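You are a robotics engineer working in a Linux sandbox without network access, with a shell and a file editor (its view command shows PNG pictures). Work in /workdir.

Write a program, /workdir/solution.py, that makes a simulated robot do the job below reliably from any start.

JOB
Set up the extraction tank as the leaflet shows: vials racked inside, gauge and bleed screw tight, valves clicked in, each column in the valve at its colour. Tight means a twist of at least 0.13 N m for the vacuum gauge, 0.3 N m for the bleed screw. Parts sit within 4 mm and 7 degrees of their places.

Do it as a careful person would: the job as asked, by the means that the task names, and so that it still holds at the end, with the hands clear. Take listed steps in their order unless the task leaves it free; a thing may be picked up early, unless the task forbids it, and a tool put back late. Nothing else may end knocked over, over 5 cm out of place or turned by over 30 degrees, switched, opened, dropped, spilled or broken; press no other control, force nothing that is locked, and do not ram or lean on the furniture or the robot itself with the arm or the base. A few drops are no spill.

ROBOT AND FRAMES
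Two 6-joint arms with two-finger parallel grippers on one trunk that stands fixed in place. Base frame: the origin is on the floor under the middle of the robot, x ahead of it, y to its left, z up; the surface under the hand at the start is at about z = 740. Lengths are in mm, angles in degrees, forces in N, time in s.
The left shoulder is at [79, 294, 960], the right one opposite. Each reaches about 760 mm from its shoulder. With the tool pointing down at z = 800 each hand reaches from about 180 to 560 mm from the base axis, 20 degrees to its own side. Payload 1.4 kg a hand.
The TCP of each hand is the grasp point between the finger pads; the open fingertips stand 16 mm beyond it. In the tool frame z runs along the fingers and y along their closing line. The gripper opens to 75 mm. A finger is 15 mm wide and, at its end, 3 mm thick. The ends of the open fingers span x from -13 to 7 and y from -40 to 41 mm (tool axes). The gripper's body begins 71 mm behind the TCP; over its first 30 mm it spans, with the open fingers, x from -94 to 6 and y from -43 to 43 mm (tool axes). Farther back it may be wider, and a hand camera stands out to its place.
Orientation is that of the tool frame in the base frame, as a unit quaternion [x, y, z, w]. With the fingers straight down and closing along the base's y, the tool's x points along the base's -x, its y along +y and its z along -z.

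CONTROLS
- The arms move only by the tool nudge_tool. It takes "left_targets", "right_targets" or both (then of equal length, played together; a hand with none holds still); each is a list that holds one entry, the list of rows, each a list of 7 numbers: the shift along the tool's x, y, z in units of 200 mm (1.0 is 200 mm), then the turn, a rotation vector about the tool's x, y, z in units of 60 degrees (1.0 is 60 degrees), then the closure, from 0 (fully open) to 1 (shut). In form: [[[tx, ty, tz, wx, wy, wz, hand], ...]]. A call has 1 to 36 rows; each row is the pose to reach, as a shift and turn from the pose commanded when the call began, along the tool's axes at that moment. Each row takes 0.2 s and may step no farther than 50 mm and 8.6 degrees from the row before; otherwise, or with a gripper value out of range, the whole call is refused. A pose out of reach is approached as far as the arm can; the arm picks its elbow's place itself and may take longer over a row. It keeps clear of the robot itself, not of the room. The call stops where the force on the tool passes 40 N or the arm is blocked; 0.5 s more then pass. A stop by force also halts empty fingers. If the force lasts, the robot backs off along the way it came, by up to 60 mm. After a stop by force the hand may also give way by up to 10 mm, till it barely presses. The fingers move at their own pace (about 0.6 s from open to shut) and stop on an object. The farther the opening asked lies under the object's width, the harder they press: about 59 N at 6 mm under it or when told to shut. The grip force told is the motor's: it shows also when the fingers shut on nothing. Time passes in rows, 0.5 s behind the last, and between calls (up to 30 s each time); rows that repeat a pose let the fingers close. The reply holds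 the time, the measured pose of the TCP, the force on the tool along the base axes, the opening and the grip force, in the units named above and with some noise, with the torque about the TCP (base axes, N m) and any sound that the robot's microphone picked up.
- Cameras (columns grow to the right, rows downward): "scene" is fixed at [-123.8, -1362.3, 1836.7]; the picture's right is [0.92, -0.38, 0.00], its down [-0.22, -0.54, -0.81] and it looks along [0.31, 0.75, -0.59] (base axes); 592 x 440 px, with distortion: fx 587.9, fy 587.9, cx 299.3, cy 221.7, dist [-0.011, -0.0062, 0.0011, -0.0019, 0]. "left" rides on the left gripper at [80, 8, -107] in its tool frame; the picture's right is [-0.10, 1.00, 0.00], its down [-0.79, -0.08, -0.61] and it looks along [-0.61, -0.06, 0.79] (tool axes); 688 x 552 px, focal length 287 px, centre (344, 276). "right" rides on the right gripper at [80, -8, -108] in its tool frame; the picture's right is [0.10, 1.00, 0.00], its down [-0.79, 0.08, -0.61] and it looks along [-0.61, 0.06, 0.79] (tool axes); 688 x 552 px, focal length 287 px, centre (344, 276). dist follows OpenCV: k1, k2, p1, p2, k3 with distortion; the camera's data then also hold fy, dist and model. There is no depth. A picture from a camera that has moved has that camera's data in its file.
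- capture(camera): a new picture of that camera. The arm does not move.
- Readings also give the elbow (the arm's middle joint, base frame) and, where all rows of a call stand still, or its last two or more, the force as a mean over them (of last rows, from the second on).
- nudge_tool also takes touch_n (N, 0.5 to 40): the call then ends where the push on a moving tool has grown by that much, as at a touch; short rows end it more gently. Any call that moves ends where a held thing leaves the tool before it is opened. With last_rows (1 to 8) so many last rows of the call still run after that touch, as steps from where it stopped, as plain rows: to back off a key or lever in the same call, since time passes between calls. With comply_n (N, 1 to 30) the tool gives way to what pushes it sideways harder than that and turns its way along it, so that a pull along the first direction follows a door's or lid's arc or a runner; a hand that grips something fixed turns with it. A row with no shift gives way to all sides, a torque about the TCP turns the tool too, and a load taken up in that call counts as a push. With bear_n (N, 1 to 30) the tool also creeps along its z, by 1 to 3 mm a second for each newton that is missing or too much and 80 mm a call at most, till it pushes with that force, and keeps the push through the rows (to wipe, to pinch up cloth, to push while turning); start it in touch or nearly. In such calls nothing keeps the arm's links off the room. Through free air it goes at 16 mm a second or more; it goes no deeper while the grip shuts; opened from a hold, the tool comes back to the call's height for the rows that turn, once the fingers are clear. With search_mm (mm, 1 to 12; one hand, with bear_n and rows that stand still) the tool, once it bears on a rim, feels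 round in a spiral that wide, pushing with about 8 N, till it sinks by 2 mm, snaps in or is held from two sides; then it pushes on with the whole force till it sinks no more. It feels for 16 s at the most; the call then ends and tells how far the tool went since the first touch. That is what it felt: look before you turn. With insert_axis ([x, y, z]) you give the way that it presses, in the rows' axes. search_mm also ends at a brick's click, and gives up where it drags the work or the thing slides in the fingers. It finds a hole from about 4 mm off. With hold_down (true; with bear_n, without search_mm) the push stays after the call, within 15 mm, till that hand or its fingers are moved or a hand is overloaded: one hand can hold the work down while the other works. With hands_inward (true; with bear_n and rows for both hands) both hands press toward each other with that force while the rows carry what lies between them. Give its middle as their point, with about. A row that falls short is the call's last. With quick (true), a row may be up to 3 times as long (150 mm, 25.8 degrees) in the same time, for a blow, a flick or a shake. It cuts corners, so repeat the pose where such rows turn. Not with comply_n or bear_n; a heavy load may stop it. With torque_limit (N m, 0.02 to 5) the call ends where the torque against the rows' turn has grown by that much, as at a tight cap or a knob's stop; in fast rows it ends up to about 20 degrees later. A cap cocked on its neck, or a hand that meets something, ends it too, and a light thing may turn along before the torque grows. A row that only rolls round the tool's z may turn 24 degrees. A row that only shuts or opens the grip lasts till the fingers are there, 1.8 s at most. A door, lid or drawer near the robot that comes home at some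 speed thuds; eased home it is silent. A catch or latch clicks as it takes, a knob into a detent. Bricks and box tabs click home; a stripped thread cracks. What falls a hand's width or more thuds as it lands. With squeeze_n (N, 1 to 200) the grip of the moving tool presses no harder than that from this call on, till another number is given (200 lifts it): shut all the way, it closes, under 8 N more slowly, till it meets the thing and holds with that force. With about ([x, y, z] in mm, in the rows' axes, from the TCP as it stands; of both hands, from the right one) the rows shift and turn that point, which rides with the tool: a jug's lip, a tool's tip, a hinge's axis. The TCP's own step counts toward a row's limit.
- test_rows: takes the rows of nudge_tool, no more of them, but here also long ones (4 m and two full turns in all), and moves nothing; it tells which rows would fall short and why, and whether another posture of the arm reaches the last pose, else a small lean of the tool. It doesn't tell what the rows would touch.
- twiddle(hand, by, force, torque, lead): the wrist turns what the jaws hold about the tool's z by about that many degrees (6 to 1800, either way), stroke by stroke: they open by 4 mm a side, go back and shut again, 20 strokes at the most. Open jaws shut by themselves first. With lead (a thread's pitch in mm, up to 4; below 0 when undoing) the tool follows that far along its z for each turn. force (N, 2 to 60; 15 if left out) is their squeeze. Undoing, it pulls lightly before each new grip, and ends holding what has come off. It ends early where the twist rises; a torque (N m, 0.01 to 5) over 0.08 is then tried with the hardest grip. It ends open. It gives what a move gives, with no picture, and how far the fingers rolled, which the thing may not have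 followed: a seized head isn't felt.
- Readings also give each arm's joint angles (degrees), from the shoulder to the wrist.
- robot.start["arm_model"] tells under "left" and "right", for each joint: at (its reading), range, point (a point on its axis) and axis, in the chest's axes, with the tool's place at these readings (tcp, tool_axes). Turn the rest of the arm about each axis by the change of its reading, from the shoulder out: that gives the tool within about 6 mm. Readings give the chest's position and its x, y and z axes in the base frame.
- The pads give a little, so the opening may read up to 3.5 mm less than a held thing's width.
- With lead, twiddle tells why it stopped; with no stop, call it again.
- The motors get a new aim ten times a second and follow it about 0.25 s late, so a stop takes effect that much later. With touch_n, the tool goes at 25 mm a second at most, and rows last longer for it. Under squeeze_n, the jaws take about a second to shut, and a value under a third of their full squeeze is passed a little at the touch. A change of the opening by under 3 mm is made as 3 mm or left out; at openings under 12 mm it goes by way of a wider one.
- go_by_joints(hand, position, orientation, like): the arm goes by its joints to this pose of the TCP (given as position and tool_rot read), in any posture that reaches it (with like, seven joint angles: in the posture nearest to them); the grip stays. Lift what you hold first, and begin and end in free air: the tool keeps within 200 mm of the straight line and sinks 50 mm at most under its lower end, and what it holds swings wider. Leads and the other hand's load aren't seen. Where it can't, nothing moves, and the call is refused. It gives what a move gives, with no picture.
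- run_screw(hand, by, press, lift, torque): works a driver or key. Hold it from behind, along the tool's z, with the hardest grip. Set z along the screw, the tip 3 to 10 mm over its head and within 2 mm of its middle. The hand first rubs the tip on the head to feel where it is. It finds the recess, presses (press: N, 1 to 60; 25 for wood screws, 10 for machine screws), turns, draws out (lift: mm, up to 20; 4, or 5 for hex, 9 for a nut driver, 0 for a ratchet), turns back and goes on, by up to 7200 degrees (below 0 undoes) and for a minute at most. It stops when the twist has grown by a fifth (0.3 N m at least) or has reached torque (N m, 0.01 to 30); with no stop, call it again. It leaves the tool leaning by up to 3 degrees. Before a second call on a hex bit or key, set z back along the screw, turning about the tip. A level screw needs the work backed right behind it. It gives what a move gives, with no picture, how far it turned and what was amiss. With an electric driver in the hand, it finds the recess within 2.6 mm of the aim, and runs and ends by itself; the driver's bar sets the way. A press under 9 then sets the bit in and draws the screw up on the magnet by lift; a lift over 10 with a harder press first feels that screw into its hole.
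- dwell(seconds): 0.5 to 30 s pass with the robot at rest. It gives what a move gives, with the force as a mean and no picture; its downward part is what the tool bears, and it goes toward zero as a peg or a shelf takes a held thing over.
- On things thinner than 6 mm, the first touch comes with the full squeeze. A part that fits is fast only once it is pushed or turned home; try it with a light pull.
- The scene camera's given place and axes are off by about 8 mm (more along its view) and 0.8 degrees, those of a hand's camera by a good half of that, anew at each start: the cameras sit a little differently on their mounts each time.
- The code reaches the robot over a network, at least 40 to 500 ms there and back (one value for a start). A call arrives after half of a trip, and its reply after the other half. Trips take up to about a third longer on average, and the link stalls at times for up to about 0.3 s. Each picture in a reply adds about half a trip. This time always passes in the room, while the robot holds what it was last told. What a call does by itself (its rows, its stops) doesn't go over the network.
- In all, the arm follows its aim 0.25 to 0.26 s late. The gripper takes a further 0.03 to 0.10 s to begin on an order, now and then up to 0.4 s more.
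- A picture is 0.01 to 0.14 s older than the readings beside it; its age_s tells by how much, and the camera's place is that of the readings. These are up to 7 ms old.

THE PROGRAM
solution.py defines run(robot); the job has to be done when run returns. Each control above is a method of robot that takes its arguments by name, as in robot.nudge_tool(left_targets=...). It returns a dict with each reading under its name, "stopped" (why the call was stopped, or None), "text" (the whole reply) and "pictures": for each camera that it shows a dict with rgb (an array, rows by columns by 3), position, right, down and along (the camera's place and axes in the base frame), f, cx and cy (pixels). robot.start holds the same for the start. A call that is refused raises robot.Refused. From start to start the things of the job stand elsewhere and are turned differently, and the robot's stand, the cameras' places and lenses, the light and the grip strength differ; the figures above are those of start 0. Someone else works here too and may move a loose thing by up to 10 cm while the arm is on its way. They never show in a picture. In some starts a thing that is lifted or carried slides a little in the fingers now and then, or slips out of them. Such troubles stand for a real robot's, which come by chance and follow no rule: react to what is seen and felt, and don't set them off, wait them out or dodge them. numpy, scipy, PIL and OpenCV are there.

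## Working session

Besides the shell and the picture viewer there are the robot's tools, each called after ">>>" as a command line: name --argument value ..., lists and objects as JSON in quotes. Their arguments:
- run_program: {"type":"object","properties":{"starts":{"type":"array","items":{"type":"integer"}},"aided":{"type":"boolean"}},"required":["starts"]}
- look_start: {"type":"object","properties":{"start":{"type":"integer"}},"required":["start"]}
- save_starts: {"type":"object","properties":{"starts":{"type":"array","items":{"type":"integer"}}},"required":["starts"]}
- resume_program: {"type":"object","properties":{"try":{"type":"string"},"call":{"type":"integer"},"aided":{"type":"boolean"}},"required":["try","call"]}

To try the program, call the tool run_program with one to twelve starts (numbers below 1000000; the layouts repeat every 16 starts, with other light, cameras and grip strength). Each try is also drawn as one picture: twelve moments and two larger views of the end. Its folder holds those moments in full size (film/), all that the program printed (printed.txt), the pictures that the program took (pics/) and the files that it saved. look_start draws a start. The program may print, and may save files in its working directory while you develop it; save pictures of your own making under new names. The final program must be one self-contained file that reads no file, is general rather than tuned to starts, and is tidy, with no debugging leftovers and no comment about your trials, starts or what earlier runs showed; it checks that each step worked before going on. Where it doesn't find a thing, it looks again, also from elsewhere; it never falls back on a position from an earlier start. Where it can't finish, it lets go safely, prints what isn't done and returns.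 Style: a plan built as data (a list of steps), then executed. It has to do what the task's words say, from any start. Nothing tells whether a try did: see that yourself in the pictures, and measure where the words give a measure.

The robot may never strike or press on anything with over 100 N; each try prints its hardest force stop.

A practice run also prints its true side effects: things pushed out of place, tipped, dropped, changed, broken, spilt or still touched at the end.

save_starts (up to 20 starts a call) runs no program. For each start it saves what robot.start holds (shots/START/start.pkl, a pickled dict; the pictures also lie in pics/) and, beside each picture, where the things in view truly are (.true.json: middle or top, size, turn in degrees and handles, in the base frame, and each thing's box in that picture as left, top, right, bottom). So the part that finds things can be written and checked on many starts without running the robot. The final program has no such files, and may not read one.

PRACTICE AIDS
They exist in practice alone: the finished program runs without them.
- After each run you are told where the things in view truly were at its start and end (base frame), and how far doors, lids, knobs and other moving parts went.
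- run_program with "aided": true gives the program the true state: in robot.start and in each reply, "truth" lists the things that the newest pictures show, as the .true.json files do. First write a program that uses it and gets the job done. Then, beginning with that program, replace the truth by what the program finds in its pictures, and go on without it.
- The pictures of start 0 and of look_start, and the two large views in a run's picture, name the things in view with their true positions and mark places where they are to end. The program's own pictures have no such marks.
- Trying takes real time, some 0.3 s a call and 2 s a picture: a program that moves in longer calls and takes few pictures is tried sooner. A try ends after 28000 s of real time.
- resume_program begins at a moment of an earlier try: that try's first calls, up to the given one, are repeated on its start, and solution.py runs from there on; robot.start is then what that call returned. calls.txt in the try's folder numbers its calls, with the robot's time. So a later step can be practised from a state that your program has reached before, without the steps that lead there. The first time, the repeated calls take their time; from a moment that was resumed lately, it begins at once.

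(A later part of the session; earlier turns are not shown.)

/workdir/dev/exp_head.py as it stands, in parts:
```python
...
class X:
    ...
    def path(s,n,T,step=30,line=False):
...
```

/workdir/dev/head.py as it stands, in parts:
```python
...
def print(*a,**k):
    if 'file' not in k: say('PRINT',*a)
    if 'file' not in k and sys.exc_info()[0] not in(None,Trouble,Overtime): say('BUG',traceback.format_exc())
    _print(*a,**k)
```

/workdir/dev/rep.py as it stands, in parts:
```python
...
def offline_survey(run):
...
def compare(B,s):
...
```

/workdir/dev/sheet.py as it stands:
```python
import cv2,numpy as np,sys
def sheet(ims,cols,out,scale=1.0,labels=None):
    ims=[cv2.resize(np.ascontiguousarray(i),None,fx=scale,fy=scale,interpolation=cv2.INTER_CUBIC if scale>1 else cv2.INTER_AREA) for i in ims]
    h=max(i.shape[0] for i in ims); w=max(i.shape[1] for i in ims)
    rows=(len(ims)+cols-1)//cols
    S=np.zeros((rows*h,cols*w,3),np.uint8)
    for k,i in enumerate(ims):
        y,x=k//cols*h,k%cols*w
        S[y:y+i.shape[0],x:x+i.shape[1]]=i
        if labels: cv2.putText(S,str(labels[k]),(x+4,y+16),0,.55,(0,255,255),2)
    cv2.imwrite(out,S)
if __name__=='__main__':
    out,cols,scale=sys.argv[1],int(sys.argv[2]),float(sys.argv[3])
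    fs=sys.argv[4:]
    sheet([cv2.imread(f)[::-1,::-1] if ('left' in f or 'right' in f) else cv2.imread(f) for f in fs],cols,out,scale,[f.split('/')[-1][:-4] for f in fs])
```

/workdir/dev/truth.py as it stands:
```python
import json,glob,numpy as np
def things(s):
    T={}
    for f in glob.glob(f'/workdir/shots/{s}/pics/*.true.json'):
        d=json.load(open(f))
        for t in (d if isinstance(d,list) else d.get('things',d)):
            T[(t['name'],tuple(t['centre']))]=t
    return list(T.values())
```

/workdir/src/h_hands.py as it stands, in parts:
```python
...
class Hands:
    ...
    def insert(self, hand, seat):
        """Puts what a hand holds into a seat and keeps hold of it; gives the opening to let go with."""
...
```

```bash
cd /workdir; cat dev/rep.py; cat src/h_hands.py
```

```text
from lib import *
import time
from truth import things as truth_things
class End(Exception): pass
def load_calls(run):
    start,calls=pickle.load(open(f'/workdir/runs/{run}/calls.pkl','rb'))
    files=sorted((f for f in glob.glob(f'/workdir/runs/{run}/pics/*.png') if not os.path.basename(f).startswith('000_')),key=lambda f:int(os.path.basename(f).split('_')[0]))
    for c in calls:
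        if c[0]=='capture' and not isinstance(c[2],str):
            for p in c[2]['pictures'].values():
                if isinstance(p['rgb'],int): p['rgb']=files[p['rgb']]
    return start,calls
class Replay:
    Refused=KeyError
    def __init__(s,run):
        s.start,s.calls=load_calls(run); s.k=0; s.npic=0
    def __getattr__(s,name):
        def call(**k):
            if s.k>=len(s.calls): raise End()
            n,k0,r=s.calls[s.k][:3]; s.k+=1
            if n!=name: raise End('diverged at %d: %s for %s'%(s.k,name,n))
            s.npic+=name=='capture'
            return full(r)
        return call
def full(r):
    if r.get('pictures'): r=dict(r); r['pictures']={n:{**p,'rgb':np.ascontiguousarray(cv2.imread(p['rgb'])[...,::-1]) if isinstance(p['rgb'],str) else cv2.imdecode(p['rgb'],-1)} for n,p in r['pictures'].items()}
    return r
def setup(robot):
    body=Body(robot); B=Belief(body,robot.start['pictures']); arms=Arms(body,B); return body,B,arms,Eyes(body,B,arms)
def shots_of(run):
    "(hand, picture, readings) of every capture"
    R=Replay(run); body=Body(R); out=[]
    for c in R.calls:
        n,k,r=c[:3]
        if isinstance(r,str) or n=='test_rows': continue
        if n=='capture': out.append((k['camera'],full(r)['pictures'][k['camera']],c[3] if len(c)>3 else body.readings()))
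        else: body.take(r)
    return R.start,out
def offline_survey(run):
    start,S=shots_of(run); body,B,arms,eyes=setup(FakeRobot(start)); V=[]; left=list(S)
    def views_of(hand,looks,origin=(0,0)):
        for _ in looks:
            if not left or left[0][0]!=hand.name: return
            n,p,r=left.pop(0); V.append(View(B,hand,p,r)); V[-1].grey=hand.grey; yield V[-1]
    eyes.doubts=[]; _r=eyes.replay
    def replay(views): eyes.last=_r(views); return eyes.last
    eyes.replay=replay; eyes.bears_out=lambda t,v:eyes.doubts.append(t) or True
    eyes.views_of=views_of; eyes.survey(); return B,eyes,V
def wire(view,B,things,s=2,gain=150):
    B.advance(view.readings); eye=view.hand.camera.pose()
    im=np.ascontiguousarray(cv2.resize(np.clip(view.image*gain,0,255).astype(np.uint8)[...,::-1],None,fx=s,fy=s,interpolation=cv2.INTER_CUBIC))
    for t in things:
        T=t.pose(); pts=t.shape.edges(apply(inverse(T),eye[:3,3]),3)[0]; px,l=view.project(eye,apply(T,pts))
        for p in px[(l[:,2]>30)&view.inside(px)]: cv2.circle(im,tuple(np.round(((p+.5)*s-.5)*16).astype(int)),10,(0,255,0),-1,cv2.LINE_AA,4)
    return np.ascontiguousarray(im[::-1,::-1])
def compare(B,s):
    TT=truth_things(s%16); C=np.array([t['centre'] for t in TT]); lid=B.things[2]
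    W=[T for k,T in true_things(s) if k=='lid'][0]@inverse(lid.pose()); o=[]
    for t in B.things[2:]:
        if t.lost: o.append(t.kind[:3]+':LOST'); continue
        c=apply(W,t.middle()); d=np.linalg.norm(C-c,axis=1).min()
        if d>4 and t.kind not in('strip','tray'): o.append('%s:%.1f'%(t.kind[:3],d) if d<15 else '%s(%d,%d,%d)'%(t.kind[:3],*c))
    return ' '.join(o)

# ---------------------------------------------------------------- picking and placing

PATIENCE = 4000                                   # seconds after which no further move is begun
FULL_SQUEEZE = 200
SQUEEZE = {"vial": 30, **dict.fromkeys(COLOURS, 30)}
PUSHES = (12, 18, 24, 30, 36)
# Where to try a seat, ahead of its middle and beside it, one try after the other.
PROBES = [(0, 0), (0, 0), (0, 0), (1, 0), (-1, 0), (0, 1), (0, -1)]
NUDGES = [(0, 0, 0), (1.5, 0, 0), (-1.5, 1.5, 0), (-1.5, -1.5, 0), (1.5, -1.5, 0)]      # to free a thing that binds in a hole
STEADY = 6.5                                      # a valve that rests no higher than this over its seat stands by itself

# torque is what to tighten to, with room to spare; drag is what shows that the thread has taken.
Thread = namedtuple("Thread", "torque squeeze drag")
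THREADS = {"gauge": Thread(0.25, 30, 0.0), "screw": Thread(0.45, FULL_SQUEEZE, 0.11)}
LEAD = 1.5                                        # mm a turn


def downward(newtons):
    return np.array([0, 0, -newtons, 0, 0, 0.0])


def is_seated(thing, seat):
    return not thing.lost and thing.parent is seat.host and is_in(thing, seat)


class Hands:
    """Takes hold of things and puts them down, looking before and after."""

    def __init__(self, body, belief, arms, eyes):
        self.body, self.belief, self.arms, self.eyes = body, belief, arms, eyes

    def hover(self, hand, T, rise, opening=None):
        """Goes over a frame, drawn in toward the shoulder as far as the reach demands."""
        inward = unit((hand.chain.points[0] - T[:3, 3]) * [1, 1, 0])
        for back in range(0, 80, 4):
            q = hand.solve(shifted(T, rise * UP + back * inward))
            if q is not None:
                return self.arms.travel(hand, q, opening)
        raise Trouble("the %s hand can't reach that far" % hand.name)

    def confirm(self, hand, thing):
        """Looks whether a thing is where it is believed to be, and finds it if it isn't."""
        before = thing.middle()
        if self.eyes.look(hand, thing).get(thing, 1) > 0.45:
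            return norm(thing.middle() - before) < 7
        back = hand.q
        self.eyes.relocate(thing, hand)
        if norm(thing.middle() - before) > 4:
            return False
        self.arms.park(self.belief.other(hand))
        self.arms.travel(hand, back)
        return True

    def stance(self, hand, thing, grip, seat=None, near=None):
        """The best way to stand at a thing or at its seat; a little tighter than planned will do."""
        T, rise = (thing.pose(), lift_of(thing)) if seat is None else (seat_frame(seat), seat.depth + HOVER)
        room = Room(self.belief, hand, [thing], alone=True)
        for tight, higher in ((0, rise), (-3.5, rise - 8)):
            stance = Stances(room, thing, T, higher, seat is None, tight).best(grip, near)
            if stance.frame is not None:
                return stance
        raise Trouble("there is no room for the hand at the %s" % thing.name)

    def straddle(self, hand, thing, grip):
        """Brings the open fingers round a thing; gives their stance, or None if it has been moved."""
        self.arms.park(self.belief.other(hand))
        stance = self.stance(hand, thing, grip)
        over = apply(thing.pose(), thing.shape.extremes)[:, 2].max() + 30 - stance.frame[2, 3]
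        self.hover(hand, stance.frame, over + 16, stance.opening)
        if not self.confirm(hand, thing):
            return None
        stance = self.stance(hand, thing, grip, near=hand.q)
        if gap(hand.pose(), stance.frame)[1] > 20:
            self.hover(hand, stance.frame, over + 16)
        hand.drive.closure = 1 - stance.opening / FULL_OPENING
        above, side = shifted(stance.frame, (over - 6) * UP), stance.frame[:3, 1]
        slack = (stance.opening - grip.width) / 2
        for attempt in range(4):
            self.arms.follow(hand, self.arms.straight(hand, above))
            if abs((hand.pose() - above)[:3, 3] @ side) < 0.3 * slack + 0.3 * attempt and gap(hand.pose(), above)[0] < 6:
                break
            self.arms.rise(hand, 14)
        for attempt in range(5):
            self.arms.follow(hand, self.arms.straight(hand, stance.frame, 8), slop=6)
            error = (hand.pose() - stance.frame)[:3, 3]
            beyond = hand.solve(shifted(stance.frame, -0.7 * error))
            if error[2] > 2 + 0.5 * attempt and beyond is not None and not self.body.stop:
                self.arms.follow(hand, [beyond], slop=0)                 # a joint may have stuck short of its aim
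            stopped, error = self.body.stop, (hand.pose() - stance.frame)[:3, 3]
            if (abs(error @ side) < 0.4 * slack + 1 + 0.5 * attempt and abs(error @ cross(UP, side)) < 2.2 + 0.6 * attempt
                    and -3.5 - 0.5 * attempt < error[2] < 2 + 0.5 * attempt):
                return stance
            self.arms.follow(hand, self.arms.straight(hand, above))
            if stopped or attempt and error[2] > 6:
                break
        raise Trouble("the fingers don't get round the %s" % thing.name)

    def shut(self, hand, thing, grip, squeeze):
        self.arms.open(hand, 0, squeeze_n=squeeze)
        if self.body.stop:
            self.arms.open(hand, 0)
        return grip.width - 5 < hand.opening < grip.width + 5.5

    def grasp(self, hand, thing, grip):
        """Takes hold of a thing; gives the hand's stance, or None if the thing has been moved."""
        stance = self.straddle(hand, thing, grip)
        if stance is None:
            return None
        if not self.shut(hand, thing, grip, SQUEEZE.get(thing.kind, FULL_SQUEEZE)):
            self.let_go(hand, stance.opening, 50)
            self.eyes.relocate(thing, hand)
            raise Trouble("the fingers have missed the %s" % thing.name)
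        # The pads centre the thing and turn it square to them, unless they have caught a long one by its edges.
        nominal = inverse(grip.frame)
        seen = min((inverse(hand.pose()) @ T for T in alike(thing, thing.pose())), key=lambda T: gap(T, nominal)[1])
        slide = (apply(seen, apply(grip.frame, PADS)) - PADS) * [1, 0, 1]
        askew = thing.big and hand.opening > grip.width + 0.6
        local = twisted(nominal, np.r_[slide, turn_of(seen[:3, :3] @ nominal[:3, :3].T) * [askew, 1, askew]], np.array(PADS, float))
        hand.source = Seat(None, thing.pose(), 8)
        doubt = grip_doubt(0.8, 2) + (spread(1, 4) if askew else spread(0.2, 0.5))
        self.belief.put(thing, hand.pose() @ local, doubt, hand, apply(hand.pose(), PADS))
        hand.held, hand.gripped = thing, hand.opening
        return stance

    def let_go(self, hand, opening, rise):
        """Eases off, opens and lifts the hand."""
        self.arms.relax(hand)
        self.arms.open(hand, opening)
        self.arms.rise(hand, rise)

    def release(self, hand, seat, opening):
        thing, T = hand.held, seat_frame(seat)
        top = max(apply(place, thing.shape.extremes)[:, 2].max() for place in (T, thing.pose()))
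        if seat.host is None:
            thing.sunk_to = 0.0
            T = shifted(T, (thing.middle() - apply(T, thing.shape.centre)) * [1, 1, 0])
            self.belief.put(thing, T, resting_doubt(thing, 2.5))
        else:
            thing.sunk_to = T[2, 3] + seat.depth
            above = max(offset_from(thing, seat)[1], 0) * (seat.depth < 15)       # in a deep hole it slides to the bottom
            self.belief.put(thing, thing.pose() if thing.big else shifted(T, above * UP), seated_doubt(thing, 1.5), seat.host)
        hand.held = None
        self.let_go(hand, opening, top + 36 - hand.pose()[2, 3])

    def carry(self, hand, seat):
        """Brings what a hand holds over a seat; gives the thing's frame to be within it, and the opening to let go with."""
        thing = hand.held
        for _ in range(3):
            stance = self.stance(hand, thing, Grip(inverse(thing.local), hand.opening, 0), seat)
            final = inverse(seat_frame(seat)) @ stance.frame @ thing.local
            rim = -np.inf if seat.host is None else apply(seat.host.root().pose(), seat.host.root().shape.extremes)[:, 2].max()
            self.hover(hand, stance.frame, max(seat.depth, rim - seat_frame(seat)[2, 3] - 3) + HOVER)
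            if seat.host is None or self.confirm(hand, seat.host):
                return final, stance.opening
        raise Trouble("the %s doesn't stay in its place" % seat.host.name)

    def aim_at(self, hand, seat, final, height):
        """The tool's frame at which what it holds is at a height over a seat."""
        return shifted(seat_frame(seat) @ final @ inverse(hand.held.local), height * UP)

    def height(self, hand, seat):
        return offset_from(hand.held, seat)[1]

    def lower(self, hand, mm):
        """Goes straight down from where the hand is, till it lags; the soft joints give way to what it meets."""
        start = hand.pose()
        for down in np.linspace(0, mm, int(abs(mm) / 12.5) + 2)[1:]:
            self.arms.follow(hand, self.arms.straight(hand, shifted(start, -down * UP), 4), slop=0)
            self.arms.check_hold(hand)
            if (start - hand.pose())[2, 3] < down - 6:
                return

    def sink(self, hand, seat, final):
        """Guides a held thing down a deep seat, a little at a time, till it is near the bottom or held up.

        A long thing is kept to its place by sight; a round one finds its own way, since it binds if it is pushed sideways."""
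        big, nudge = hand.held.big, (0, 0, 0)
        nudges = iter(() if big else NUDGES)
        while (height := self.height(hand, seat)) > 14:
            step = min(20 if big else 11, height - 7)
            goal = self.aim_at(hand, seat, final, height - step) if big else shifted(hand.pose(), nudge - step * UP)
            self.arms.follow(hand, self.arms.straight(hand, goal, 6), slop=0)
            nudge = next(nudges, None) if self.height(hand, seat) > height - 0.35 * step else (0, 0, 0)
            if nudge is None:
                return
        self.lower(hand, self.height(hand, seat) + 3)

    def bear(self, hand, start, end):
        """Changes the force that a hand bears down with; says whether the arm has stood it."""
        ramp = np.r_[np.linspace(start, end, int(abs(end - start) / 4) + 2)[1:], end]
        return self.arms.follow(hand, [hand.q] * len(ramp), [downward(force) for force in ramp], slop=0)

    def press(self, hand, pushes, strain=0.93):
        """Bears down on a held thing, ever harder, till it is heard to snap in; then eases off."""
        snaps, last = self.body.snaps, 0.0
        for newtons in np.unique(np.minimum(pushes, strain * hand.chain.strength(hand.q))):
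            last = newtons * self.bear(hand, last, newtons)
            if not last or self.body.snaps > snaps:
                break
        self.bear(hand, last, 0)
        self.arms.check_hold(hand)

    def peck(self, hand, seat, final):
        """Lines a held thing up just over a seat's mouth and lowers it with a light push."""
        for attempt in range(5):
            mouth = self.aim_at(hand, seat, final, seat.depth + 4)
            high = shifted(mouth, 9 * UP)
            self.arms.follow(hand, self.arms.straight(hand, high) + self.arms.straight(hand, mouth, 4, high), slop=5)
            if offset_from(hand.held, seat)[0] < 0.7 + 0.2 * attempt + 0.8 * hand.held.big:
                break
        self.lower(hand, self.height(hand, seat) - max(seat.depth - 15, seat.slack - 7))
        if seat.depth > 15 and hand.held.big:
            self.eyes.look(hand)
        for _ in range(3):
            beside, above, _ = offset_from(hand.held, seat)
< truncated lines 280-338 >
...onfirm(hand, seat.host) or gap(hand.pose(), self.aim_at(hand, seat, final, 0))[1] > 15:
                final, opening = self.carry(hand, seat)
        raise Trouble("the %s doesn't go into the %s" % (thing.name, seat.host.name))

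    def transfer(self, hand, thing, grip, seat):
        """Picks a thing up and puts it in a seat; says whether it is there."""
        lift, host = lift_of(thing), thing.parent if thing.goal and thing.parent is thing.goal.host else None
        stance = self.grasp(hand, thing, grip)
        if stance is None:
            return False
        thing.sunk_to = 0.0
        if self.withdraw(hand, host, lift + 8):
            self.eyes.look(hand)
            self.release(hand, seat, self.insert(hand, seat))
        else:
            self.release(hand, thing.goal, stance.opening)
        self.confirm(hand, thing)
        return is_seated(thing, seat)

    def upright_grip(self, thing, seat, merit):
        """The hand and the grip from above that suit some work on a seated thing best."""
        planner, options = Planner(self.belief, thing, -1.0), []
        for (now, then), grip in product(zip(planner.source, planner.at(seat)), grips(thing.kind)):
            if tilt_of(grip.frame) < 46 and np.isfinite(then.best(grip).cost + now.best(grip).cost):
                cost = grip.cost + now.best(grip).cost + 3 * thing.failed.count((now.hand.name, id(grip)))
                options.append((cost - merit(now.hand, now.best(grip)), now.hand, grip))
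        if not options:
            raise Trouble("no hand gets at the %s from above" % thing.name)
        return min(options, key=lambda option: option[0])[1:]

    def click(self, hand, thing, grip, seat):
        """Takes hold of a thing that rests in its seat and presses it home; says whether it was there to be taken."""
        snaps, stance = self.body.snaps, self.grasp(hand, thing, grip)
        if stance is None:
            return False
        closing, axis = hand.pose()[:3, 1], hand.source.frame[:3, 2]
        lean = cross(unit(axis - (axis @ closing) * closing), UP)
        if norm(lean) > np.radians(4.5):
            self.arms.follow(hand, self.arms.straight(hand, twisted(hand.pose(), np.r_[0, 0, 0, 0.8 * lean], thing.pose()[:3, 3]), 4), slop=0)
        self.press(hand, PUSHES + (42,) * (len(thing.failed) > 0))
        self.release(hand, seat, stance.opening)
        thing.fast = self.body.snaps > snaps
        self.confirm(hand, thing)
        if not thing.fast:
            raise Trouble("the %s hasn't clicked in" % thing.name)
        return True

    def choose(self, thing, seat, keep_off, aside):
        """The hand, the grip and the seat of a thing's next transfer; small things that hem it in are moved first."""
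        for _ in range(3):
            for tight in (0, -2.5):
                plan = Planner(self.belief, thing, tight).plan(seat, keep_off, aside)
                if plan:
                    return plan[1:]
            near = [other for other in self.belief.known() if not other.big and other is not thing and other.parent is None]
            for other in sorted(near, key=lambda other: norm(other.middle() - thing.middle()))[:3]:
                plan = Planner(self.belief, other).plan(None, lambda places: np.linalg.norm(places - thing.middle()[:2], axis=1) < 130, True)
                if plan and norm(other.middle() - thing.middle()) < thing.shape.radius + 90:
                    self.transfer(plan[1], other, *plan[2:])
                    break
            else:
                break
        raise Trouble("no hand can bring the %s to its place" % thing.name)

    def move(self, thing, seat, keep_off=nowhere, aside=False):
        """Takes a thing one move nearer to a seat, or with aside to a stop; says whether that has gone as planned."""
        if self.body.clock > PATIENCE:
            raise Trouble("time has run out")
        clicking = not aside and seat.lock == "snap" and is_seated(thing, seat)
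        if clicking:
            hand, grip = self.upright_grip(thing, seat, lambda hand, stance: min(hand.chain.strength(hand.solve(stance.frame)), 42) / 4)
        else:
            hand, grip, seat = self.choose(thing, seat, keep_off, aside)
        try:
            return (self.click if clicking else self.transfer)(hand, thing, grip, seat)
        except Trouble as trouble:
            print("Trying again, since %s." % trouble)
            thing.failed.append((hand.name, id(grip)))
            self.recover()
            return False

    def bring(self, thing, seat):
        """Sees to it that a thing is in a seat."""
        thing.goal = seat
        for _ in range(10):
            self.eyes.review(thing)
            if thing.parent is seat.host and not thing.fast and not is_in(thing, seat):
                self.eyes.relocate(thing)
            if thing.fast or is_seated(thing, seat) and seat.lock != "snap":
                return
            self.move(thing, seat)
        raise Trouble("the %s couldn't be brought to its place" % thing.name)

    def put_aside(self, thing, keep_off, seat):
        """Gets a thing out of a zone, to where it is handy for a seat; says whether that has worked."""
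        try:
            for _ in range(3):
                self.eyes.review(thing)
                if not keep_off(thing.middle()[None, :2])[0] or self.move(thing, seat, keep_off, True):
                    return True
        except Trouble as trouble:
            print("Leaving the %s where it is, since %s." % (thing.name, trouble))
            self.recover()
        return False

    # ------------------------------------------------------------ after a mishap

    def recover(self):
        """Leaves both hands empty, with what they held put down safely."""
        for hand in self.belief.hands.values():
            if hand.held is not None:
                self.arms.relax(hand)
                try:
                    if hand.holds():
                        self.set_down(hand)
                except Trouble as trouble:
                    print("Letting go, since %s." % trouble)
            if hand.held is not None:
                self.abandon(hand)

    def set_down(self, hand):
        """Puts what a hand holds in the handiest free place; a thing that is fast stays where it is."""
        thing, stop = hand.held, hand.source
        if thing.fast:
            return self.release(hand, thing.goal, hand.opening + 14)
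        self.arms.rise(hand, 30)
        self.eyes.look(hand)
        if not thing.big:
            planner, grip = Planner(self.belief, thing), Grip(inverse(thing.local), hand.opening, 0)
            side, best = list(self.belief.hands.values()).index(hand), np.inf
            for extra, seat in planner.stops(nowhere, (90, 75, 105, 60, 120, 40, 20)):
                stances = planner.at(seat)[side]
                if extra + stances.bound(grip) < best and extra + stances.best(grip).cost < best:
                    best, stop = extra + stances.best(grip).cost, seat
        self.release(hand, stop, self.insert(hand, stop))
        self.confirm(hand, thing)

    def abandon(self, hand):
        """Lowers what a hand still holds onto whatever is under it and lets go; the thing has to be found anew."""
        thing, room = hand.held, Room(self.belief, hand, alone=True)
        if hand.holds():
            self.arms.rise(hand, -next((mm for mm in range(0, 300, 3) if room.distance(
                apply(shifted(thing.pose(), -mm * UP), thing.shape.cloud)) < 0), 0))
        hand.held = None
        self.belief.lose(thing)
        self.let_go(hand, min(hand.gripped + 16, FULL_OPENING), 40)

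    # ------------------------------------------------------------ screwing

    def sweep(self, hand, thing, T, opening):
        """The widest range of turns about an upright thing that a hand has from a frame, as its two ends in degrees."""
        room, ends = Room(self.belief, hand, [thing], alone=True), [0, 0]
        for k, step in enumerate((-5, 5)):
            while abs(ends[k]) < 220 and ends[1] - ends[0] < 300:
                S = turned(T, thing.middle(), ends[k] + step)
                q = hand.solve(S)
                if q is None or hand.leeway(q) < 5 or min(room.clearance(S, opening), room.arm_room(q, opening)) < 1:
                    break
                ends[k] += step
        return ends

    def swing(self, hand, T, centre, start, end, newtons=0.0, pace=7.0, **options):
        """Turns a hand from one angle to another about the upright through a point; says whether it got there."""
        path = [hand.solve(turned(T, centre, angle)) for angle in np.linspace(start, end, int(abs(end - start) / pace) + 2)[1:]]
        if any(q is None for q in path):
            raise Trouble("the %s hand can't turn that far" % hand.name)
        return self.arms.follow(hand, path, [downward(newtons)] * len(path), slop=0 if newtons else 5, **options)

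    def catches(self, hand, seat):
        """Whether the thread of a held thing has taken: a little turn then meets some drag."""
        thing, T, drags = hand.held, hand.pose(), []
        beside, above, _ = offset_from(thing, seat)
        if beside > 5 or above > seat.slack + 2:
            return False
        centre = thing.middle()
        angles = np.linspace(0, max(self.sweep(hand, thing, T, hand.opening)[0], -48), 5)
        for start, end in zip(angles, angles[1:]):
            self.swing(hand, T, centre, start, end, 5, 4)
            drags.append(hand.drive.torque[2])
        self.arms.check_hold(hand)
        return angles[-1] > -20 or np.mean(drags[1:]) > THREADS[thing.kind].drag

    def screw_down(self, thing, seat, torque):
        """Turns a thing stroke by stroke, till two strokes in a row have run up against a torque."""
        def merit(hand, stance):
            low, high = self.sweep(hand, thing, *stance[1:])
            return min(high - low, 220) / 50 - 10 * (high - low < 40) - abs(tilt_of(stance.frame) - 15) / 10

        hand, grip = self.upright_grip(thing, seat, merit)
        stance = self.straddle(hand, thing, grip)
        if stance is None:
            raise Trouble("the %s doesn't stay in its place" % thing.name)
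        centre, height = thing.middle(), np.clip(offset_from(thing, seat)[1], 0, seat.slack)
        low, high = self.sweep(hand, thing, shifted(stance.frame, -height * UP), stance.opening)
        angle = turns = stops = 0
        try:
            while stops < 2 and turns < seat.slack / LEAD + 2:
                T = shifted(stance.frame, -min(LEAD * turns + 1, height + 1) * UP)
                start = min(high, angle + 70) if stops else high
                self.swing(hand, T, centre, angle, start)
                if not self.shut(hand, thing, grip, THREADS[thing.kind].squeeze):
                    raise Trouble("the fingers have missed the %s" % thing.name)
                self.bear(hand, 0, 8)
                free = self.swing(hand, T, centre, start, low, 8, 3 if stops else 7, torque_limit=torque)
                stops = 0 if free and hand.drive.torque[2] < torque else stops + 1
                halfway = (low + start) / 2
                angle = halfway + np.degrees(angle_about(UP, turned(T, centre, halfway)[:3, 1], hand.pose()[:3, 1]))
                turns += max(start - angle, 20) / 360
                self.arms.relax(hand)
                self.arms.open(hand, stance.opening)
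        finally:
            self.let_go(hand, stance.opening, 45)
            thing.local = shifted(thing.local, -min(LEAD * turns, height) * UP)
            self.belief.loosen(thing, spread([0.3, 0.3, 3], 0.3), thing.middle())
        return hand

    def tighten(self, thing, seat):
        """Screws a thing tight, and looks whether it has come all the way down."""
        for share in (1, 1.2, 1.4):
            self.eyes.relocate(thing, self.screw_down(thing, seat, share * THREADS[thing.kind].torque))
            if thing.parent is not seat.host:
                break
            if offset_from(thing, seat)[1] < 2.2:
                return
        raise Trouble("the %s doesn't get tight" % thing.name)

    # ------------------------------------------------------------ the tank

    def wall_grip(self, hand, T, pitch):
        """The tool's frame that pinches the end wall on a hand's side, for a frame of the tank."""
        left = T[:3, 0] * np.sign(T[1, 0])
        return tool(T[:3, 3] + hand.side * 126.5 * left + 83 * UP, heading(left) - 90, pitch) @ frame([8, 0, -7])

    def draw(self, tank, goal):
        """Slides the tank over the bench with both hands."""
        hands, pitches = list(self.belief.hands.values()), {}
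        for hand in hands:
            for pitch in range(15, 70, 5):
                postures = [hand.solve(shifted(self.wall_grip(hand, T, pitch), z * UP)) for T in (tank.pose(), goal) for z in (0, 45)]
                if all(q is not None and hand.leeway(q) > 5 for q in postures):
                    pitches.setdefault(hand, pitch)
            if hand not in pitches:
                raise Trouble("the tank is out of reach")
        for hand in hands:
            self.arms.park(hand)
        for hand in hands:
            self.hover(hand, self.wall_grip(hand, tank.pose(), pitches[hand]), 45, 26)
            if not self.confirm(hand, tank):
                return
        for hand in hands:
            for z in (26, 0):
                self.arms.follow(hand, self.arms.straight(hand, shifted(self.wall_grip(hand, tank.pose(), pitches[hand]), z * UP), 8))
        for hand in hands:
            self.arms.open(hand, 0, squeeze_n=FULL_SQUEEZE)
        pull = 7.0
        for _ in range(4 * all(2 < hand.opening < 11 for hand in hands)):
            start, before = tank.pose(), [hand.pose() for hand in hands]
            if norm((goal - start)[:2, 3]) < 5:
                break
            shares = np.linspace(0, 1, int(gap(start, goal)[0] / 5) + 3)[1:]
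            paths = {hand.name: [hand.solve(blend(start, goal, s) @ inverse(start) @ T) for s in shares] for hand, T in zip(hands, before)}
            if any(q is None for path in paths.values() for q in path):
                break
            wrench = np.r_[pull * unit((goal - start)[:3, 3]), 0, 0, 0]
            self.body.follow(paths, {name: [wrench] * len(shares) for name in paths}, slop=0)
            self.arms.sync()
            (a, b), (c, d) = [apply(T, PADS) for T in before], [apply(hand.pose(), PADS) for hand in hands]
            moved = np.r_[(c + d - a - b) / 2 * [1, 1, 0], angle_about(UP, b - a, d - c) * UP]
            tank.local = twisted(tank.local, moved, (a + b) / 2)
            self.belief.loosen(tank, resting_doubt(tank, 2.5), tank.middle())
            pull += 1.5
        self.body.follow({hand.name: [hand.q] * 2 for hand in hands}, slop=0)
        for hand in hands:
            self.arms.open(hand, 26)
        for hand in hands:
            self.arms.rise(hand, 45)
        for hand in hands:
            self.confirm(hand, tank)
```

```bash
cd /workdir/dev; export OPENBLAS_NUM_THREADS=1; head -20 lib.py; cat > /tmp/fe.py <<'E'
import sys; sys.path.insert(0,'/workdir/dev')
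from rep import *
TE={0:239,1:295,5:303,6:241,7:304,9:243,10:250,11:302,15:304}
for run in sys.argv[1:]:
    t=time.process_time()
    B,eyes,V=offline_survey(run); s=int(run.split('start')[1]); t1=time.process_time()
    print(run,s%16,'edge %.0f'%B.edge,'true',TE.get(s%16),B.area.ravel().round(),compare(B,s),'%.0fs'%(t1-t),flush=True)
E
(timeout 560 python /tmp/fe.py 018_start79 018_start69 018_start64 018_start65 018_start66 018_start68 > /tmp/fe1.txt 2>&1 &  timeout 560 python /tmp/fe.py 018_start70 018_start73 018_start74 018_start75 018_start83 018_start87 > /tmp/fe2.txt 2>&1; wait); cat /tmp/fe1.txt /tmp/fe2.txt
```

```text
"""loads src/*.py into one namespace; offline stubs"""
import glob,pickle,sys,types,numpy as np,cv2,os
np.set_printoptions(precision=2,suppress=True,linewidth=190)
sys.path.insert(0,'/workdir/dev')
for _f in sorted(glob.glob('/workdir/src/*.py')): exec(compile(open(_f).read(),_f,'exec'))
from sheet import sheet
class FakeRobot:
    def __init__(s,start): s.start=start
def offline(start):
    body=Body(FakeRobot(start)); return body,Belief(body,start['pictures'])
def draw(view,fits,s=2,gain=150,crop=None):
    im=cv2.resize(np.clip(view.image*gain,0,255).astype(np.uint8)[...,::-1],None,fx=s,fy=s,interpolation=cv2.INTER_CUBIC)
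    im=np.ascontiguousarray(im)
    for f in fits:
        if not hasattr(f,'errors'): continue
        px=view.project(np.eye(4),apply(f.relative,f.points))[0]
        for p,e,u in zip(px,f.errors,f.sure):
            c=(0,255,0) if abs(e)<.6 and u>.5 else (0,255,255) if abs(e)<1.2 and u>.5 else (0,0,255)
            cv2.circle(im,tuple(np.round(((p+.5)*s-.5)*16).astype(int)),int(8*s**.5),c,-1,cv2.LINE_AA,4)
    if crop is not None:
018_start79 15 edge 304 true 304 [ 329. -411.  677.  265.] val(471,89,745) val(632,103,744) val(463,120,760) val(512,120,760) 30s
018_start69 5 edge 303 true 303 [ 307. -588.  711.  176.] val(370,-29,746) val(691,33,747) val(439,-16,746) val(519,-21,745) 42s
018_start64 0 edge 239 true 239 [ 252. -506.  642.  235.] val(510,71,760) val(461,70,760) val(329,22,746) val(365,70,761) 30s
018_start65 1 edge 297 true 295 [ 312. -541.  698.  116.] val(595,-14,760) val(485,-45,745) val(368,-76,745) val(526,-60,745) 33s
018_start66 2 edge 179 true None [ 179. -390.  533.  335.] val(475,164,745) val(295,200,745) val(267,171,761) val(390,133,746) 38s
018_start68 4 edge 192 true None [ 195. -597.  550.  136.] val(461,-29,760) val(364,-29,760) val(408,86,745) val(395,-62,745) 31s
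018_start70 6 edge 241 true 241 [ 282. -502.  644.  244.] val(414,70,760) val(463,208,745) val(594,73,746) val(408,18,745) 32s
018_start73 9 edge 243 true 243 [ 261. -356.  651.  350.] val(359,118,746) val(451,132,745) val(493,197,745) val(444,283,745) yel:4.7 37s
018_start74 10 edge 251 true 250 [ 279. -464.  662.  319.] val(383,73,745) val(383,23,745) val(508,165,745) val(635,138,745) yel:9.9 73s
018_start75 11 edge 302 true 302 [ 316. -449.  701.  210.] val(394,100,746) val(465,70,761) val(657,105,746) val(507,36,745) gre:4.1 41s
018_start83 3 edge 151 true None [ 151. -302.  531.  329.] val(464,204,745) val(305,134,746) val(364,170,760) val(267,141,745) yel:LOST 72s
018_start87 7 edge 304 true 304 [ 304. -434.  678.  302.] val(513,120,760) val(372,40,746) val(637,189,747) val(485,155,745) 26s
```

```bash
cd /workdir/dev; export OPENBLAS_NUM_THREADS=1; (timeout 570 python dry.py 0 1 2 3 4 5 6 7 > /tmp/d1.txt 2>&1 & timeout 570 python dry.py 8 9 10 11 12 13 14 15 > /tmp/d2.txt 2>&1; wait); cat /tmp/d1.txt /tmp/d2.txt
```

```text
== 0
clock 0 pics 0 cpu 45
== 1
clock 0 pics 0 cpu 95
== 2
clock 0 pics 0 cpu 172
== 3
clock 0 pics 0 cpu 248
== 4
clock 0 pics 0 cpu 312
== 5
clock 0 pics 0 cpu 384
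== 6
clock 0 pics 0 cpu 451
== 7
clock 0 pics 0 cpu 501
== 8
clock 0 pics 0 cpu 48
== 9
clock 0 pics 0 cpu 114
== 10
clock 0 pics 0 cpu 181
== 11
clock 0 pics 0 cpu 230
== 12
clock 0 pics 0 cpu 306
== 13
clock 0 pics 0 cpu 358
== 14
clock 0 pics 0 cpu 427
== 15
clock 0 pics 0 cpu 485
```

```bash
cd /workdir; cat src/g_grips.py; sed -n 222,285p src/h_hands.py
```

```text
# ---------------------------------------------------------------- choosing grips

Grip = namedtuple("Grip", "frame width cost")     # the tool's frame within the thing's
Stance = namedtuple("Stance", "cost frame opening")

HOVER = 14.0                                      # how far over its seat's mouth a thing is held for a last look
TIPS, PADS = (1, 0, 11.5), (-1, 0, 7)             # points between the fingers that a thing's axis may pass through
BULGES = [(-90, 0, -71), (80, 0, -107)]           # the back of the gripper, and the camera
ROUND_GRIPS = {"vial": [59, 45], "valve": [25.5], "gauge": [25], "screw": [20.5], **dict.fromkeys(COLOURS, [60, 45, 32])}
PITCHES = [-135, -120, -105, -90, -75, -60, -45, -38, -30, -15, 0, 15, 30, 45, 55, 65, 75, 82, 90, 105, 120, 135, 142]
LONG_GRIPS = {"rack": (48, 28.0, PADS), "lid": (20.5, 30.2, TIPS)}
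TABS = [(-96, 0, 61), (96, 0, 61)]                # the rack's handles, for where no finger fits beside it


@lru_cache(maxsize=None)
def grips(kind):
    """The ways to hold a kind of thing."""
    shape, found = SHAPES[kind], []
    if kind in LONG_GRIPS:
        height, width, pinch = LONG_GRIPS[kind]
        for yaw, pitch in product((0, 180), (-15, 0, 12, 24)):
            found += [Grip(tool([x, 0, height], yaw, pitch) @ frame(np.negative(pinch)), width, abs(x) / 12 + abs(pitch) / 25)
                      for x in (-34, -17, 0, 17, 34)]
            found += [Grip(tool(tab, yaw + 90, pitch) @ frame(np.negative(TIPS)), 7.4, 18 + abs(pitch) / 25)
                      for tab in TABS if kind == "rack"]
        return found
    for rank, height in enumerate(ROUND_GRIPS[kind]):
        width = 2 * max(radius for _, _, radius, low, high in shape.rods if low <= height <= high)
        for pitch in PITCHES + [-165, -150, 150, 165, 180] * (kind in THREADS):
            for pinch in (PADS, TIPS):
                T = tool([0, 0, height], 0, pitch) @ frame(np.negative(pinch))
                snag = -gripper(round(width), 1).distance(apply(inverse(T), shape.cloud)).min()
                end_on = kind == "valve" and -60 < pitch < -20           # the camera would look down its axis
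                if snag < 2.6:
                    found.append(Grip(T, width, abs(pitch - 15) / 70 + (pinch is TIPS) + 0.3 * rank + 2.5 * (snag > 1) + 3 * end_on))
    if kind == "valve":                           # end to end, for one that lies where no finger fits beside it
        lying = frame(shape.centre, turn([0, -np.pi / 2, 0]))
        found += [Grip(lying @ tool([0, 0, 0], yaw, pitch) @ frame(np.negative(TIPS)), 2 * shape.half[2], 3 + abs(pitch) / 40)
                  for yaw in (-90, 90) for pitch in (-30, -15, 0, 15, 30, 45)]
    return found


def tilt_of(T):
    """By how many degrees a tool frame is off pointing straight down."""
    return np.degrees(np.arccos(np.clip(-T[2, 2], -1, 1)))


def lift_of(thing):
    return max(0.0, thing.sunk_to - thing.pose()[2, 3]) + 28


def alike(thing, T):
    """Frames in which a thing would look the same as in a given one."""
    if thing.big:
        return [T]
    axis, height = T[:3, 2], ROUND_GRIPS[thing.kind][0]
    if abs(axis[2]) > 0.985:
        R = np.diag([1.0, np.sign(axis[2]), np.sign(axis[2])])
        return [frame(T[:3, 3] + height * (axis - R[:, 2]), spin(angle) @ R) for angle in range(0, 360, 15)]
    level = unit(cross(UP, axis))
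    R = np.c_[cross(level, axis), level, axis]
    return [frame(T[:3, 3], R @ spin(angle)) for angle in (0, 180, 13, -13, 167, 193, 25, -25, 155, 205)]


# Ways to straddle a thing: cost, room at each finger, a shift across and along it, a turn and a lean.
STRADDLES = [(0, 7, 0, 0, 0, 0), (1.2, 4.5, 0, 0, 0, 0), (2.2, 2.5, 0, 0, 0, 0)]
SKEW_STRADDLES = sorted(STRADDLES + [(2.4 + 0.5 * abs(across) + 0.2 * abs(along) + 0.05 * abs(degrees), 4, across, along, degrees, 0)
                                     for across in (0, -2, 2, -4.5, 4.5, -7, 7) for along in (0, -4, 4) for degrees in (0, -20, 20)])
LEANING_STRADDLES = STRADDLES + [(2.4 + 0.3 * abs(lean), 6, 0, 0, 0, lean) for lean in (-7, 7, -12, 12, -17, 17)]


class Stances:
    """Rates how a hand can come straight down to take up, or to put down, a thing that has a frame."""

    def __init__(self, room, thing, T, rise, taking, tight=0.0):
        self.room, self.hand, self.frames, self.rise = room, room.hand, alike(thing, T), rise
        self.tight = tight                        # the least clearance that will do
        self.care = 1 if taking else 2
        self.widest = 0 if thing.big else 2 * thing.shape.rods[:, 2].max()
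        self.straddles, self.skews = STRADDLES, [0]
        if taking and (thing.big or abs(T[2, 2]) < 0.3):
            self.straddles = LEANING_STRADDLES if thing.big else SKEW_STRADDLES
            self.skews += [-28, 28] * (thing.kind == "valve")            # for more reach; the pads turn it square
        self.reached, self.rated = {}, {}

    def awkwardness(self, T, q, leeway):
        tilt, bend = tilt_of(T), abs(np.degrees(q[4]) - 90)
        return (self.care * (max(0, tilt - 30) / 25 + max(0, tilt - 56) / 6) + 6 * abs(T[2, 1]) + 20 * max(0, abs(T[2, 1]) - 0.27)
                + 4 * (self.care - 1) * max(0, T[2, 0] - 0.35)
                + max(0, 14 - leeway) / 5 + bend / 100 + max(0, bend - 38) ** 2 / 200 + 0.25 * abs(q[5]))

    def reachable(self, grip, near=None):
        """The tool frames in reach for a grip, each with what its posture costs."""
        if id(grip) not in self.reached:
            options = []
            for T, skew in product((T @ grip.frame for T in self.frames), self.skews):
                T = turned(T, apply(T, TIPS), skew) if skew else T
                in_the_open = T[2, 2] < 0.1 and apply(T, BULGES)[:, 2].min() > BENCH
                low = self.hand.solve(T, False) if in_the_open else None
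                high = None if low is None else self.hand.solve(shifted(T, self.rise * UP), False)
                leeway = 0 if high is None else min(self.hand.leeway(low), self.hand.leeway(high))
                if leeway > 1:
                    way = 0 if near is None else np.abs(high - near).max()
                    options.append((self.awkwardness(T, low, leeway) + 2 * way + abs(skew) / 4, T, skew))
            self.reached[id(grip)] = sorted(options, key=lambda option: option[0])
        return self.reached[id(grip)]

    def bound(self, grip):
        """What a grip costs here at least."""
        if id(grip) in self.rated:
            return self.rated[id(grip)].cost
        return self.reachable(grip)[0][0] if self.reachable(grip) else np.inf

    def best(self, grip, near=None):
        if id(grip) not in self.rated:
            best = Stance(np.inf, None, None)
            for (cost, T, skew), (extra, slack, across, along, degrees, lean) in product(self.reachable(grip, near), self.straddles):
                if cost + extra < best.cost and not (skew and extra):
                    opening, least = max(grip.width, self.widest - 1) + 2 * slack + abs(skew) / 7, 5.0
                    ahead = cross(UP, T[:3, 1])
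                    S = twisted(T, np.r_[across * T[:3, 1] + along * ahead, np.radians(degrees * UP + lean * ahead)], apply(T, TIPS))
                    for z in (0, 10, 22, 36, self.rise):
                        if least > self.tight and z <= self.rise and cost + extra + 0.6 * (5 - least) < best.cost:
                            least = min(least, self.room.clearance(shifted(S, z * UP), opening))
                    total = cost + extra + 0.6 * (5 - least)
                    q = self.hand.solve(S) if least > self.tight and total < best.cost else None
                    if q is not None and self.room.arm_room(q, opening) > 2 * self.tight:
                        trunk = self.hand.trunk_room(q, opening)
                        if trunk > 14 + 0.5 * self.tight:
                            best = min(best, Stance(total + max(0, 30 - trunk) / 7, S, opening), key=lambda stance: stance.cost)
            self.rated[id(grip)] = best
        return self.rated[id(grip)]


def nowhere(places):
    return np.zeros(len(places), bool)


class Planner:
    """Chooses the hand and the grip for a transfer, and a stop on the way where one grip won't do."""

    def __init__(self, belief, thing, tight=0.0):
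        self.belief, self.thing, self.tight = belief, thing, tight
        self.rooms = [Room(belief, hand, [thing], alone=True) for hand in belief.hands.values()]
        self.others = [other for other in belief.known() if other is not thing and other.root() not in belief.hands.values()]
        self.source = [Stances(room, thing, thing.pose(), lift_of(thing), True, tight) for room in self.rooms]

    def at(self, seat):
        return [Stances(room, self.thing, seat_frame(seat), seat.depth + HOVER, False, self.tight) for room in self.rooms]

    def options(self, ends):
        """Each grip of each hand with its own cost, and what it costs at least at one end of a transfer; the cheapest first."""
        options = [(grip.cost + 3 * self.thing.failed.count((end.hand.name, id(grip))), end.bound(grip), side, grip)
                   for side, end in enumerate(ends) for grip in grips(self.thing.kind)]
        return sorted(options, key=lambda option: option[0] + option[1])

    def transfer(self, ends, others, limit=np.inf):
        """The least cost under a limit of a transfer between two places, and its hand and grip."""
        choice = None
        for own, bound, side, grip in self.options(ends):
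            if own + bound >= limit:
                break
            here, there = ends[side], others[side]
            if own + bound + there.bound(grip) < limit and own + here.best(grip).cost + there.bound(grip) < limit:
                cost = own + here.best(grip).cost + there.best(grip).cost
                if cost < limit:
                    limit, choice = cost, (here.hand, grip)
        return limit, choice

    def sidelined(self, y):
        """By how much a place is too near to the sides of the job's area, where other people's things may stand."""
        right, left = self.belief.area[:, 1]
        return np.maximum(0, 85 - np.minimum(y - right, left - y))

    def open_spots(self, keep_off):
        """Handy places on the bench with room around them."""
        (front, right), (back, left) = self.belief.area
        spots = np.array([[x, y, BENCH + 7] for x in np.arange(front + 22, back - 20, 12) for y in np.arange(right + 15, left - 10, 12)])
        free = np.min([other.shape.distance(apply(inverse(other.pose()), spots)) for other in self.others], 0)
        reach = np.min([np.linalg.norm(spots[:, :2] - room.hand.chain.points[0, :2], axis=1) for room in self.rooms], 0)
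        merit = (np.minimum(free, 70) + 0.4 * np.minimum(spots[:, 0] - front, 60) - 0.15 * np.abs(reach - 330)
                 - 0.05 * np.linalg.norm(spots - self.thing.middle(), axis=1) - 0.6 * self.sidelined(spots[:, 1]))
        merit[(free < 26) | keep_off(spots[:, :2])] = -np.inf
        for _ in range(8):
            if np.isfinite(merit.max()):
                spot = spots[merit.argmax()]
                merit[np.linalg.norm(spots - spot, axis=1) < 110] = -np.inf
                yield spot

    def stops(self, keep_off, tilts):
        """Places to put the thing down, each with a surcharge: on the bench, and in empty holes."""
        thing, seats = self.thing, []
        stands = int(thing.kind in THREADS and thing.pose()[2, 2] > -0.7)
        poses = [(0, 0)] * stands + list(product(range(0, 360, 45), tilts[stands:]))
        for spot, (yaw, tilt) in product(self.open_spots(keep_off), poses):
            R = Rotation.from_euler("ZY", (yaw, tilt), degrees=True).as_matrix()
            place = np.r_[(spot - R @ thing.shape.centre)[:2], BENCH - (thing.shape.extremes @ R[2]).min()]
            rolls_off = (1 + 2 * (thing.kind == "vial")) * abs(R[1, 2]) * max(0, 1.5 - (spot[0] - self.belief.area[0, 0]) / 80)
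            extra = 2 * (thing.kind == "vial") + rolls_off + abs(wrap(tilt, 90)) / 4 + 6 * stands * (tilt > 0)
            extra += self.sidelined(spot[1]) ** 2 / 400
            seats.append((extra + norm(place - thing.middle()) / 150, Seat(None, frame(place, R), 10)))
        for holder in (other for other in self.others if other.kind == HOLDER_OF.get(thing.kind)):
            floor, mouth = HOLDERS[holder.kind]
            for x in STORES:
                top = apply(holder.pose(), [[x, 0, mouth + 10]])
                if all(other.shape.distance(apply(inverse(other.pose()), top))[0] > 12
                       for other in self.others + [thing] if other is not holder):
                    seats.append((2.0, Seat(holder, frame([x, 0, floor]), mouth - floor, 5)))
        return sorted(seats, key=lambda pair: pair[0])

    def plan(self, seat, keep_off=nowhere, aside=False):
        """The cost, the hand, the grip and the seat of the next transfer, if there is one; with aside, of one to a stop."""
        goal = seat and self.at(seat)
        best, choice = (np.inf, None) if aside else self.transfer(self.source, goal)
        first = seat
        if best > 11 and not self.thing.big:
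            best -= 4
            for extra, stop in self.stops(keep_off, (90, 105, 120) if self.thing.pose()[2, 2] < -0.7 else (90,)):
                between = self.at(stop)
                least = min(sum(self.options(goal)[0][:2]), 40) if goal else 0
                cost, leg = self.transfer(self.source, between, best - extra - least)
                if leg:
                    onward, second = self.transfer(goal, between, best - extra - cost) if goal else (0, True)
                    onward = onward if second else 40
                    if extra + cost + onward < best - 0.3:
                        best, choice, first = extra + cost + onward, leg, stop
        return choice and (best, *choice, first)
            if not 8 < self.height(hand, seat) < above - 4:
                break
        if seat.lock == "snap" and self.height(hand, seat) < seat.slack + 1:
            self.press(hand, PUSHES[:1])
            if self.height(hand, seat) > STEADY - 0.4:
                self.press(hand, [16], 1.35)

    def has_entered(self, hand, seat, snaps, attempt):
        """Whether a held thing is far enough in its seat, by feel and by sight; it is made fast there if the grip allows."""
        thing, height = hand.held, self.height(hand, seat)
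        enough = np.clip(seat.slack - 1.5 + 0.7 * attempt, seat.depth - 10, seat.depth - 2.8)
        if seat.lock == "snap":
            enough = STEADY + 0.2 * max(attempt, 1)
        if self.body.snaps == snaps and (height < seat.slack + 2 if seat.depth < 15 else seat.slack < height < enough):
            self.eyes.look(hand)
        beside, above, lean = offset_from(thing, seat)
        in_line = not thing.big and beside < 7 and above > -5 and lean < 15
        entered = is_in(thing, seat) and seat.lock != "snap" or in_line and above < enough
        if seat.lock == "thread":
            entered = thing.fast = self.catches(hand, seat) if THREADS[thing.kind].drag else entered
        elif seat.lock == "snap":
            if in_line and above < max(enough, seat.slack - 0.6) and self.body.snaps == snaps and tilt_of(hand.pose()) < 32:
                self.press(hand, PUSHES[1:])
            thing.fast = self.body.snaps > snaps
        return entered or thing.fast

    def withdraw(self, hand, host, lift):
        """Lifts a held thing out of a host, if it has one; says whether it is out. A host that comes along is set down again."""
        self.arms.rise(hand, lift)
        self.arms.check_hold(hand)
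        if host is None or hand.held.big or not self.eyes.has_come_along(hand, host):
            return True
        self.lower(hand, lift + 2)
        return False

    def insert(self, hand, seat):
        """Puts what a hand holds into a seat and keeps hold of it; gives the opening to let go with."""
        thing, snaps = hand.held, self.body.snaps
        final, opening = self.carry(hand, seat)
        if seat.host is None:
            self.arms.follow(hand, self.arms.straight(hand, self.aim_at(hand, seat, final, 6), 6))
            self.lower(hand, self.height(hand, seat) + 3)
            return opening
        for attempt, (ahead, beside) in enumerate(PROBES):
            if attempt in (2, 5) or attempt == 0 and seat.depth < 15 and not thing.big:
                self.eyes.side_look(hand, apply(seat_frame(seat), seat.depth * UP))
            side = hand.pose()[:3, 1] @ seat.host.pose()[:3, :3] * [1, 1, 0]
            probe = (2.5 if thing.big else 1.3) * (ahead * cross(side, UP) + beside * side)
            self.peck(hand, seat._replace(frame=shifted(seat.frame, probe)), final)
            if self.has_entered(hand, seat, snaps, attempt):
                return opening
            if not self.withdraw(hand, seat.host, seat.depth + HOVER - self.height(hand, seat)):
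                return opening
            if not self.confirm(hand, seat.host) or gap(hand.pose(), self.aim_at(hand, seat, final, 0))[1] > 15:
                final, opening = self.carry(hand, seat)
        raise Trouble("the %s doesn't go into the %s" % (thing.name, seat.host.name))

    def transfer(self, hand, thing, grip, seat):
        """Picks a thing up and puts it in a seat; says whether it is there."""
        lift, host = lift_of(thing), thing.parent if thing.goal and thing.parent is thing.goal.host else None
        stance = self.grasp(hand, thing, grip)
        if stance is None:
            return False
        thing.sunk_to = 0.0
```

```bash
cd /workdir/dev; export OPENBLAS_NUM_THREADS=1; grep -c "TIGHT" /tmp/dry{0..15}.txt | tr '\n' ' '; echo; grep -c "STOP" /tmp/dry{0..15}.txt | tr '\n' ' '; echo; grep "plan valve" /tmp/dry5.txt; (timeout 560 python dry.py 5:1 15:1 3:1 10:1 6:1 2:1  > /tmp/d1.txt 2>&1 & timeout 560 python dry.py 5:2 1:1 7:1 11:1 9:1 4:1 > /tmp/d2.txt 2>&1; wait); cat /tmp/d1.txt /tmp/d2.txt
```

```text
/tmp/dry0.txt:0 /tmp/dry1.txt:0 /tmp/dry2.txt:1 /tmp/dry3.txt:0 /tmp/dry4.txt:0 /tmp/dry5.txt:0 /tmp/dry6.txt:0 /tmp/dry7.txt:0 /tmp/dry8.txt:0 /tmp/dry9.txt:0 /tmp/dry10.txt:0 /tmp/dry11.txt:0 /tmp/dry12.txt:0 /tmp/dry13.txt:0 /tmp/dry14.txt:0 /tmp/dry15.txt:0 
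/tmp/dry0.txt:1 /tmp/dry1.txt:2 /tmp/dry2.txt:3 /tmp/dry3.txt:3 /tmp/dry4.txt:3 /tmp/dry5.txt:4 /tmp/dry6.txt:3 /tmp/dry7.txt:2 /tmp/dry8.txt:2 /tmp/dry9.txt:2 /tmp/dry10.txt:4 /tmp/dry11.txt:2 /tmp/dry12.txt:3 /tmp/dry13.txt:1 /tmp/dry14.txt:3 /tmp/dry15.txt:1 
   0     0  plan valve [322.7  56.1 745.9] axis [-1.  -0.1 -0. ] left a90 w32 [-4.5  2.  16.1] cost 14.7 STOP [ 339.3 -114.7  747.2] None  7.1s
   0     0  plan valve [ 327.9 -103.3  747.2] axis [-0.7  0.7  0. ] right a55 w14 [-2.5  0.  29.7] cost 6.4   1.4s
   0     0  plan valve [370.7 -27.  745.9] axis [ 0.6  0.8 -0. ] right a90 w14 [-4.5  0.  27.5] cost 15.4 STOP [ 339.3 -114.7  747.2] None  10.6s
   0     0  plan valve [ 327.9 -103.6  747.2] axis [-0.7  0.7  0. ] right a55 w14 [-2.5  0.  29.7] cost 6.5   1.4s
   0     0  plan valve [440.4 -14.2 745.7] axis [-0.9  0.4  0. ] right a-38 w14 [ 4.3  0.  27.8] cost 19.3   9.6s
   0     0  plan valve [520.  -18.4 745.2] axis [-1.   0.1  0. ] right a-75 w14 [ 4.9  0.  24.7] cost 12.8 STOP [ 543.9 -123.3  747.2] None  4.9s
   0     0  plan valve [ 543.7 -139.6  747.2] axis [-0. -1.  0.] right a55 w14 [-2.5  0.  29.7] cost 6.5   1.0s
   0     0  plan valve [692.   36.8 746.3] axis [-0.3  0.9  0.1] left a-38 w14 [ 4.3  0.  27.8] cost 25.1 STOP [368.4  22.1 745.3] strip  1.8s
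   0     0  plan valve [368.5  22.1 761.3] axis [0. 0. 1.] right a0 w14 [ 0.   0.  25.5] cost 0.4   0.4s
== 5:1
clock 0 pics 0 cpu 58
== 15:1
clock 0 pics 0 cpu 103
== 3:1
Trouble with column 2 in its valve: no hand can bring the yellow column to its place.
Trouble with column 2 in its valve: no hand can bring the yellow column to its place.
Trouble with column 2 in its valve: no hand can bring the yellow column to its place.
FAILED column 2 in its valve
clock 0 pics 0 cpu 202
== 10:1
clock 0 pics 0 cpu 281
== 6:1
clock 0 pics 0 cpu 354
== 2:1
== 5:2
clock 0 pics 0 cpu 60
== 1:1
clock 0 pics 0 cpu 111
== 7:1
clock 0 pics 0 cpu 156
== 11:1
clock 0 pics 0 cpu 209
== 9:1
clock 0 pics 0 cpu 290
== 4:1
clock 0 pics 0 cpu 360
```

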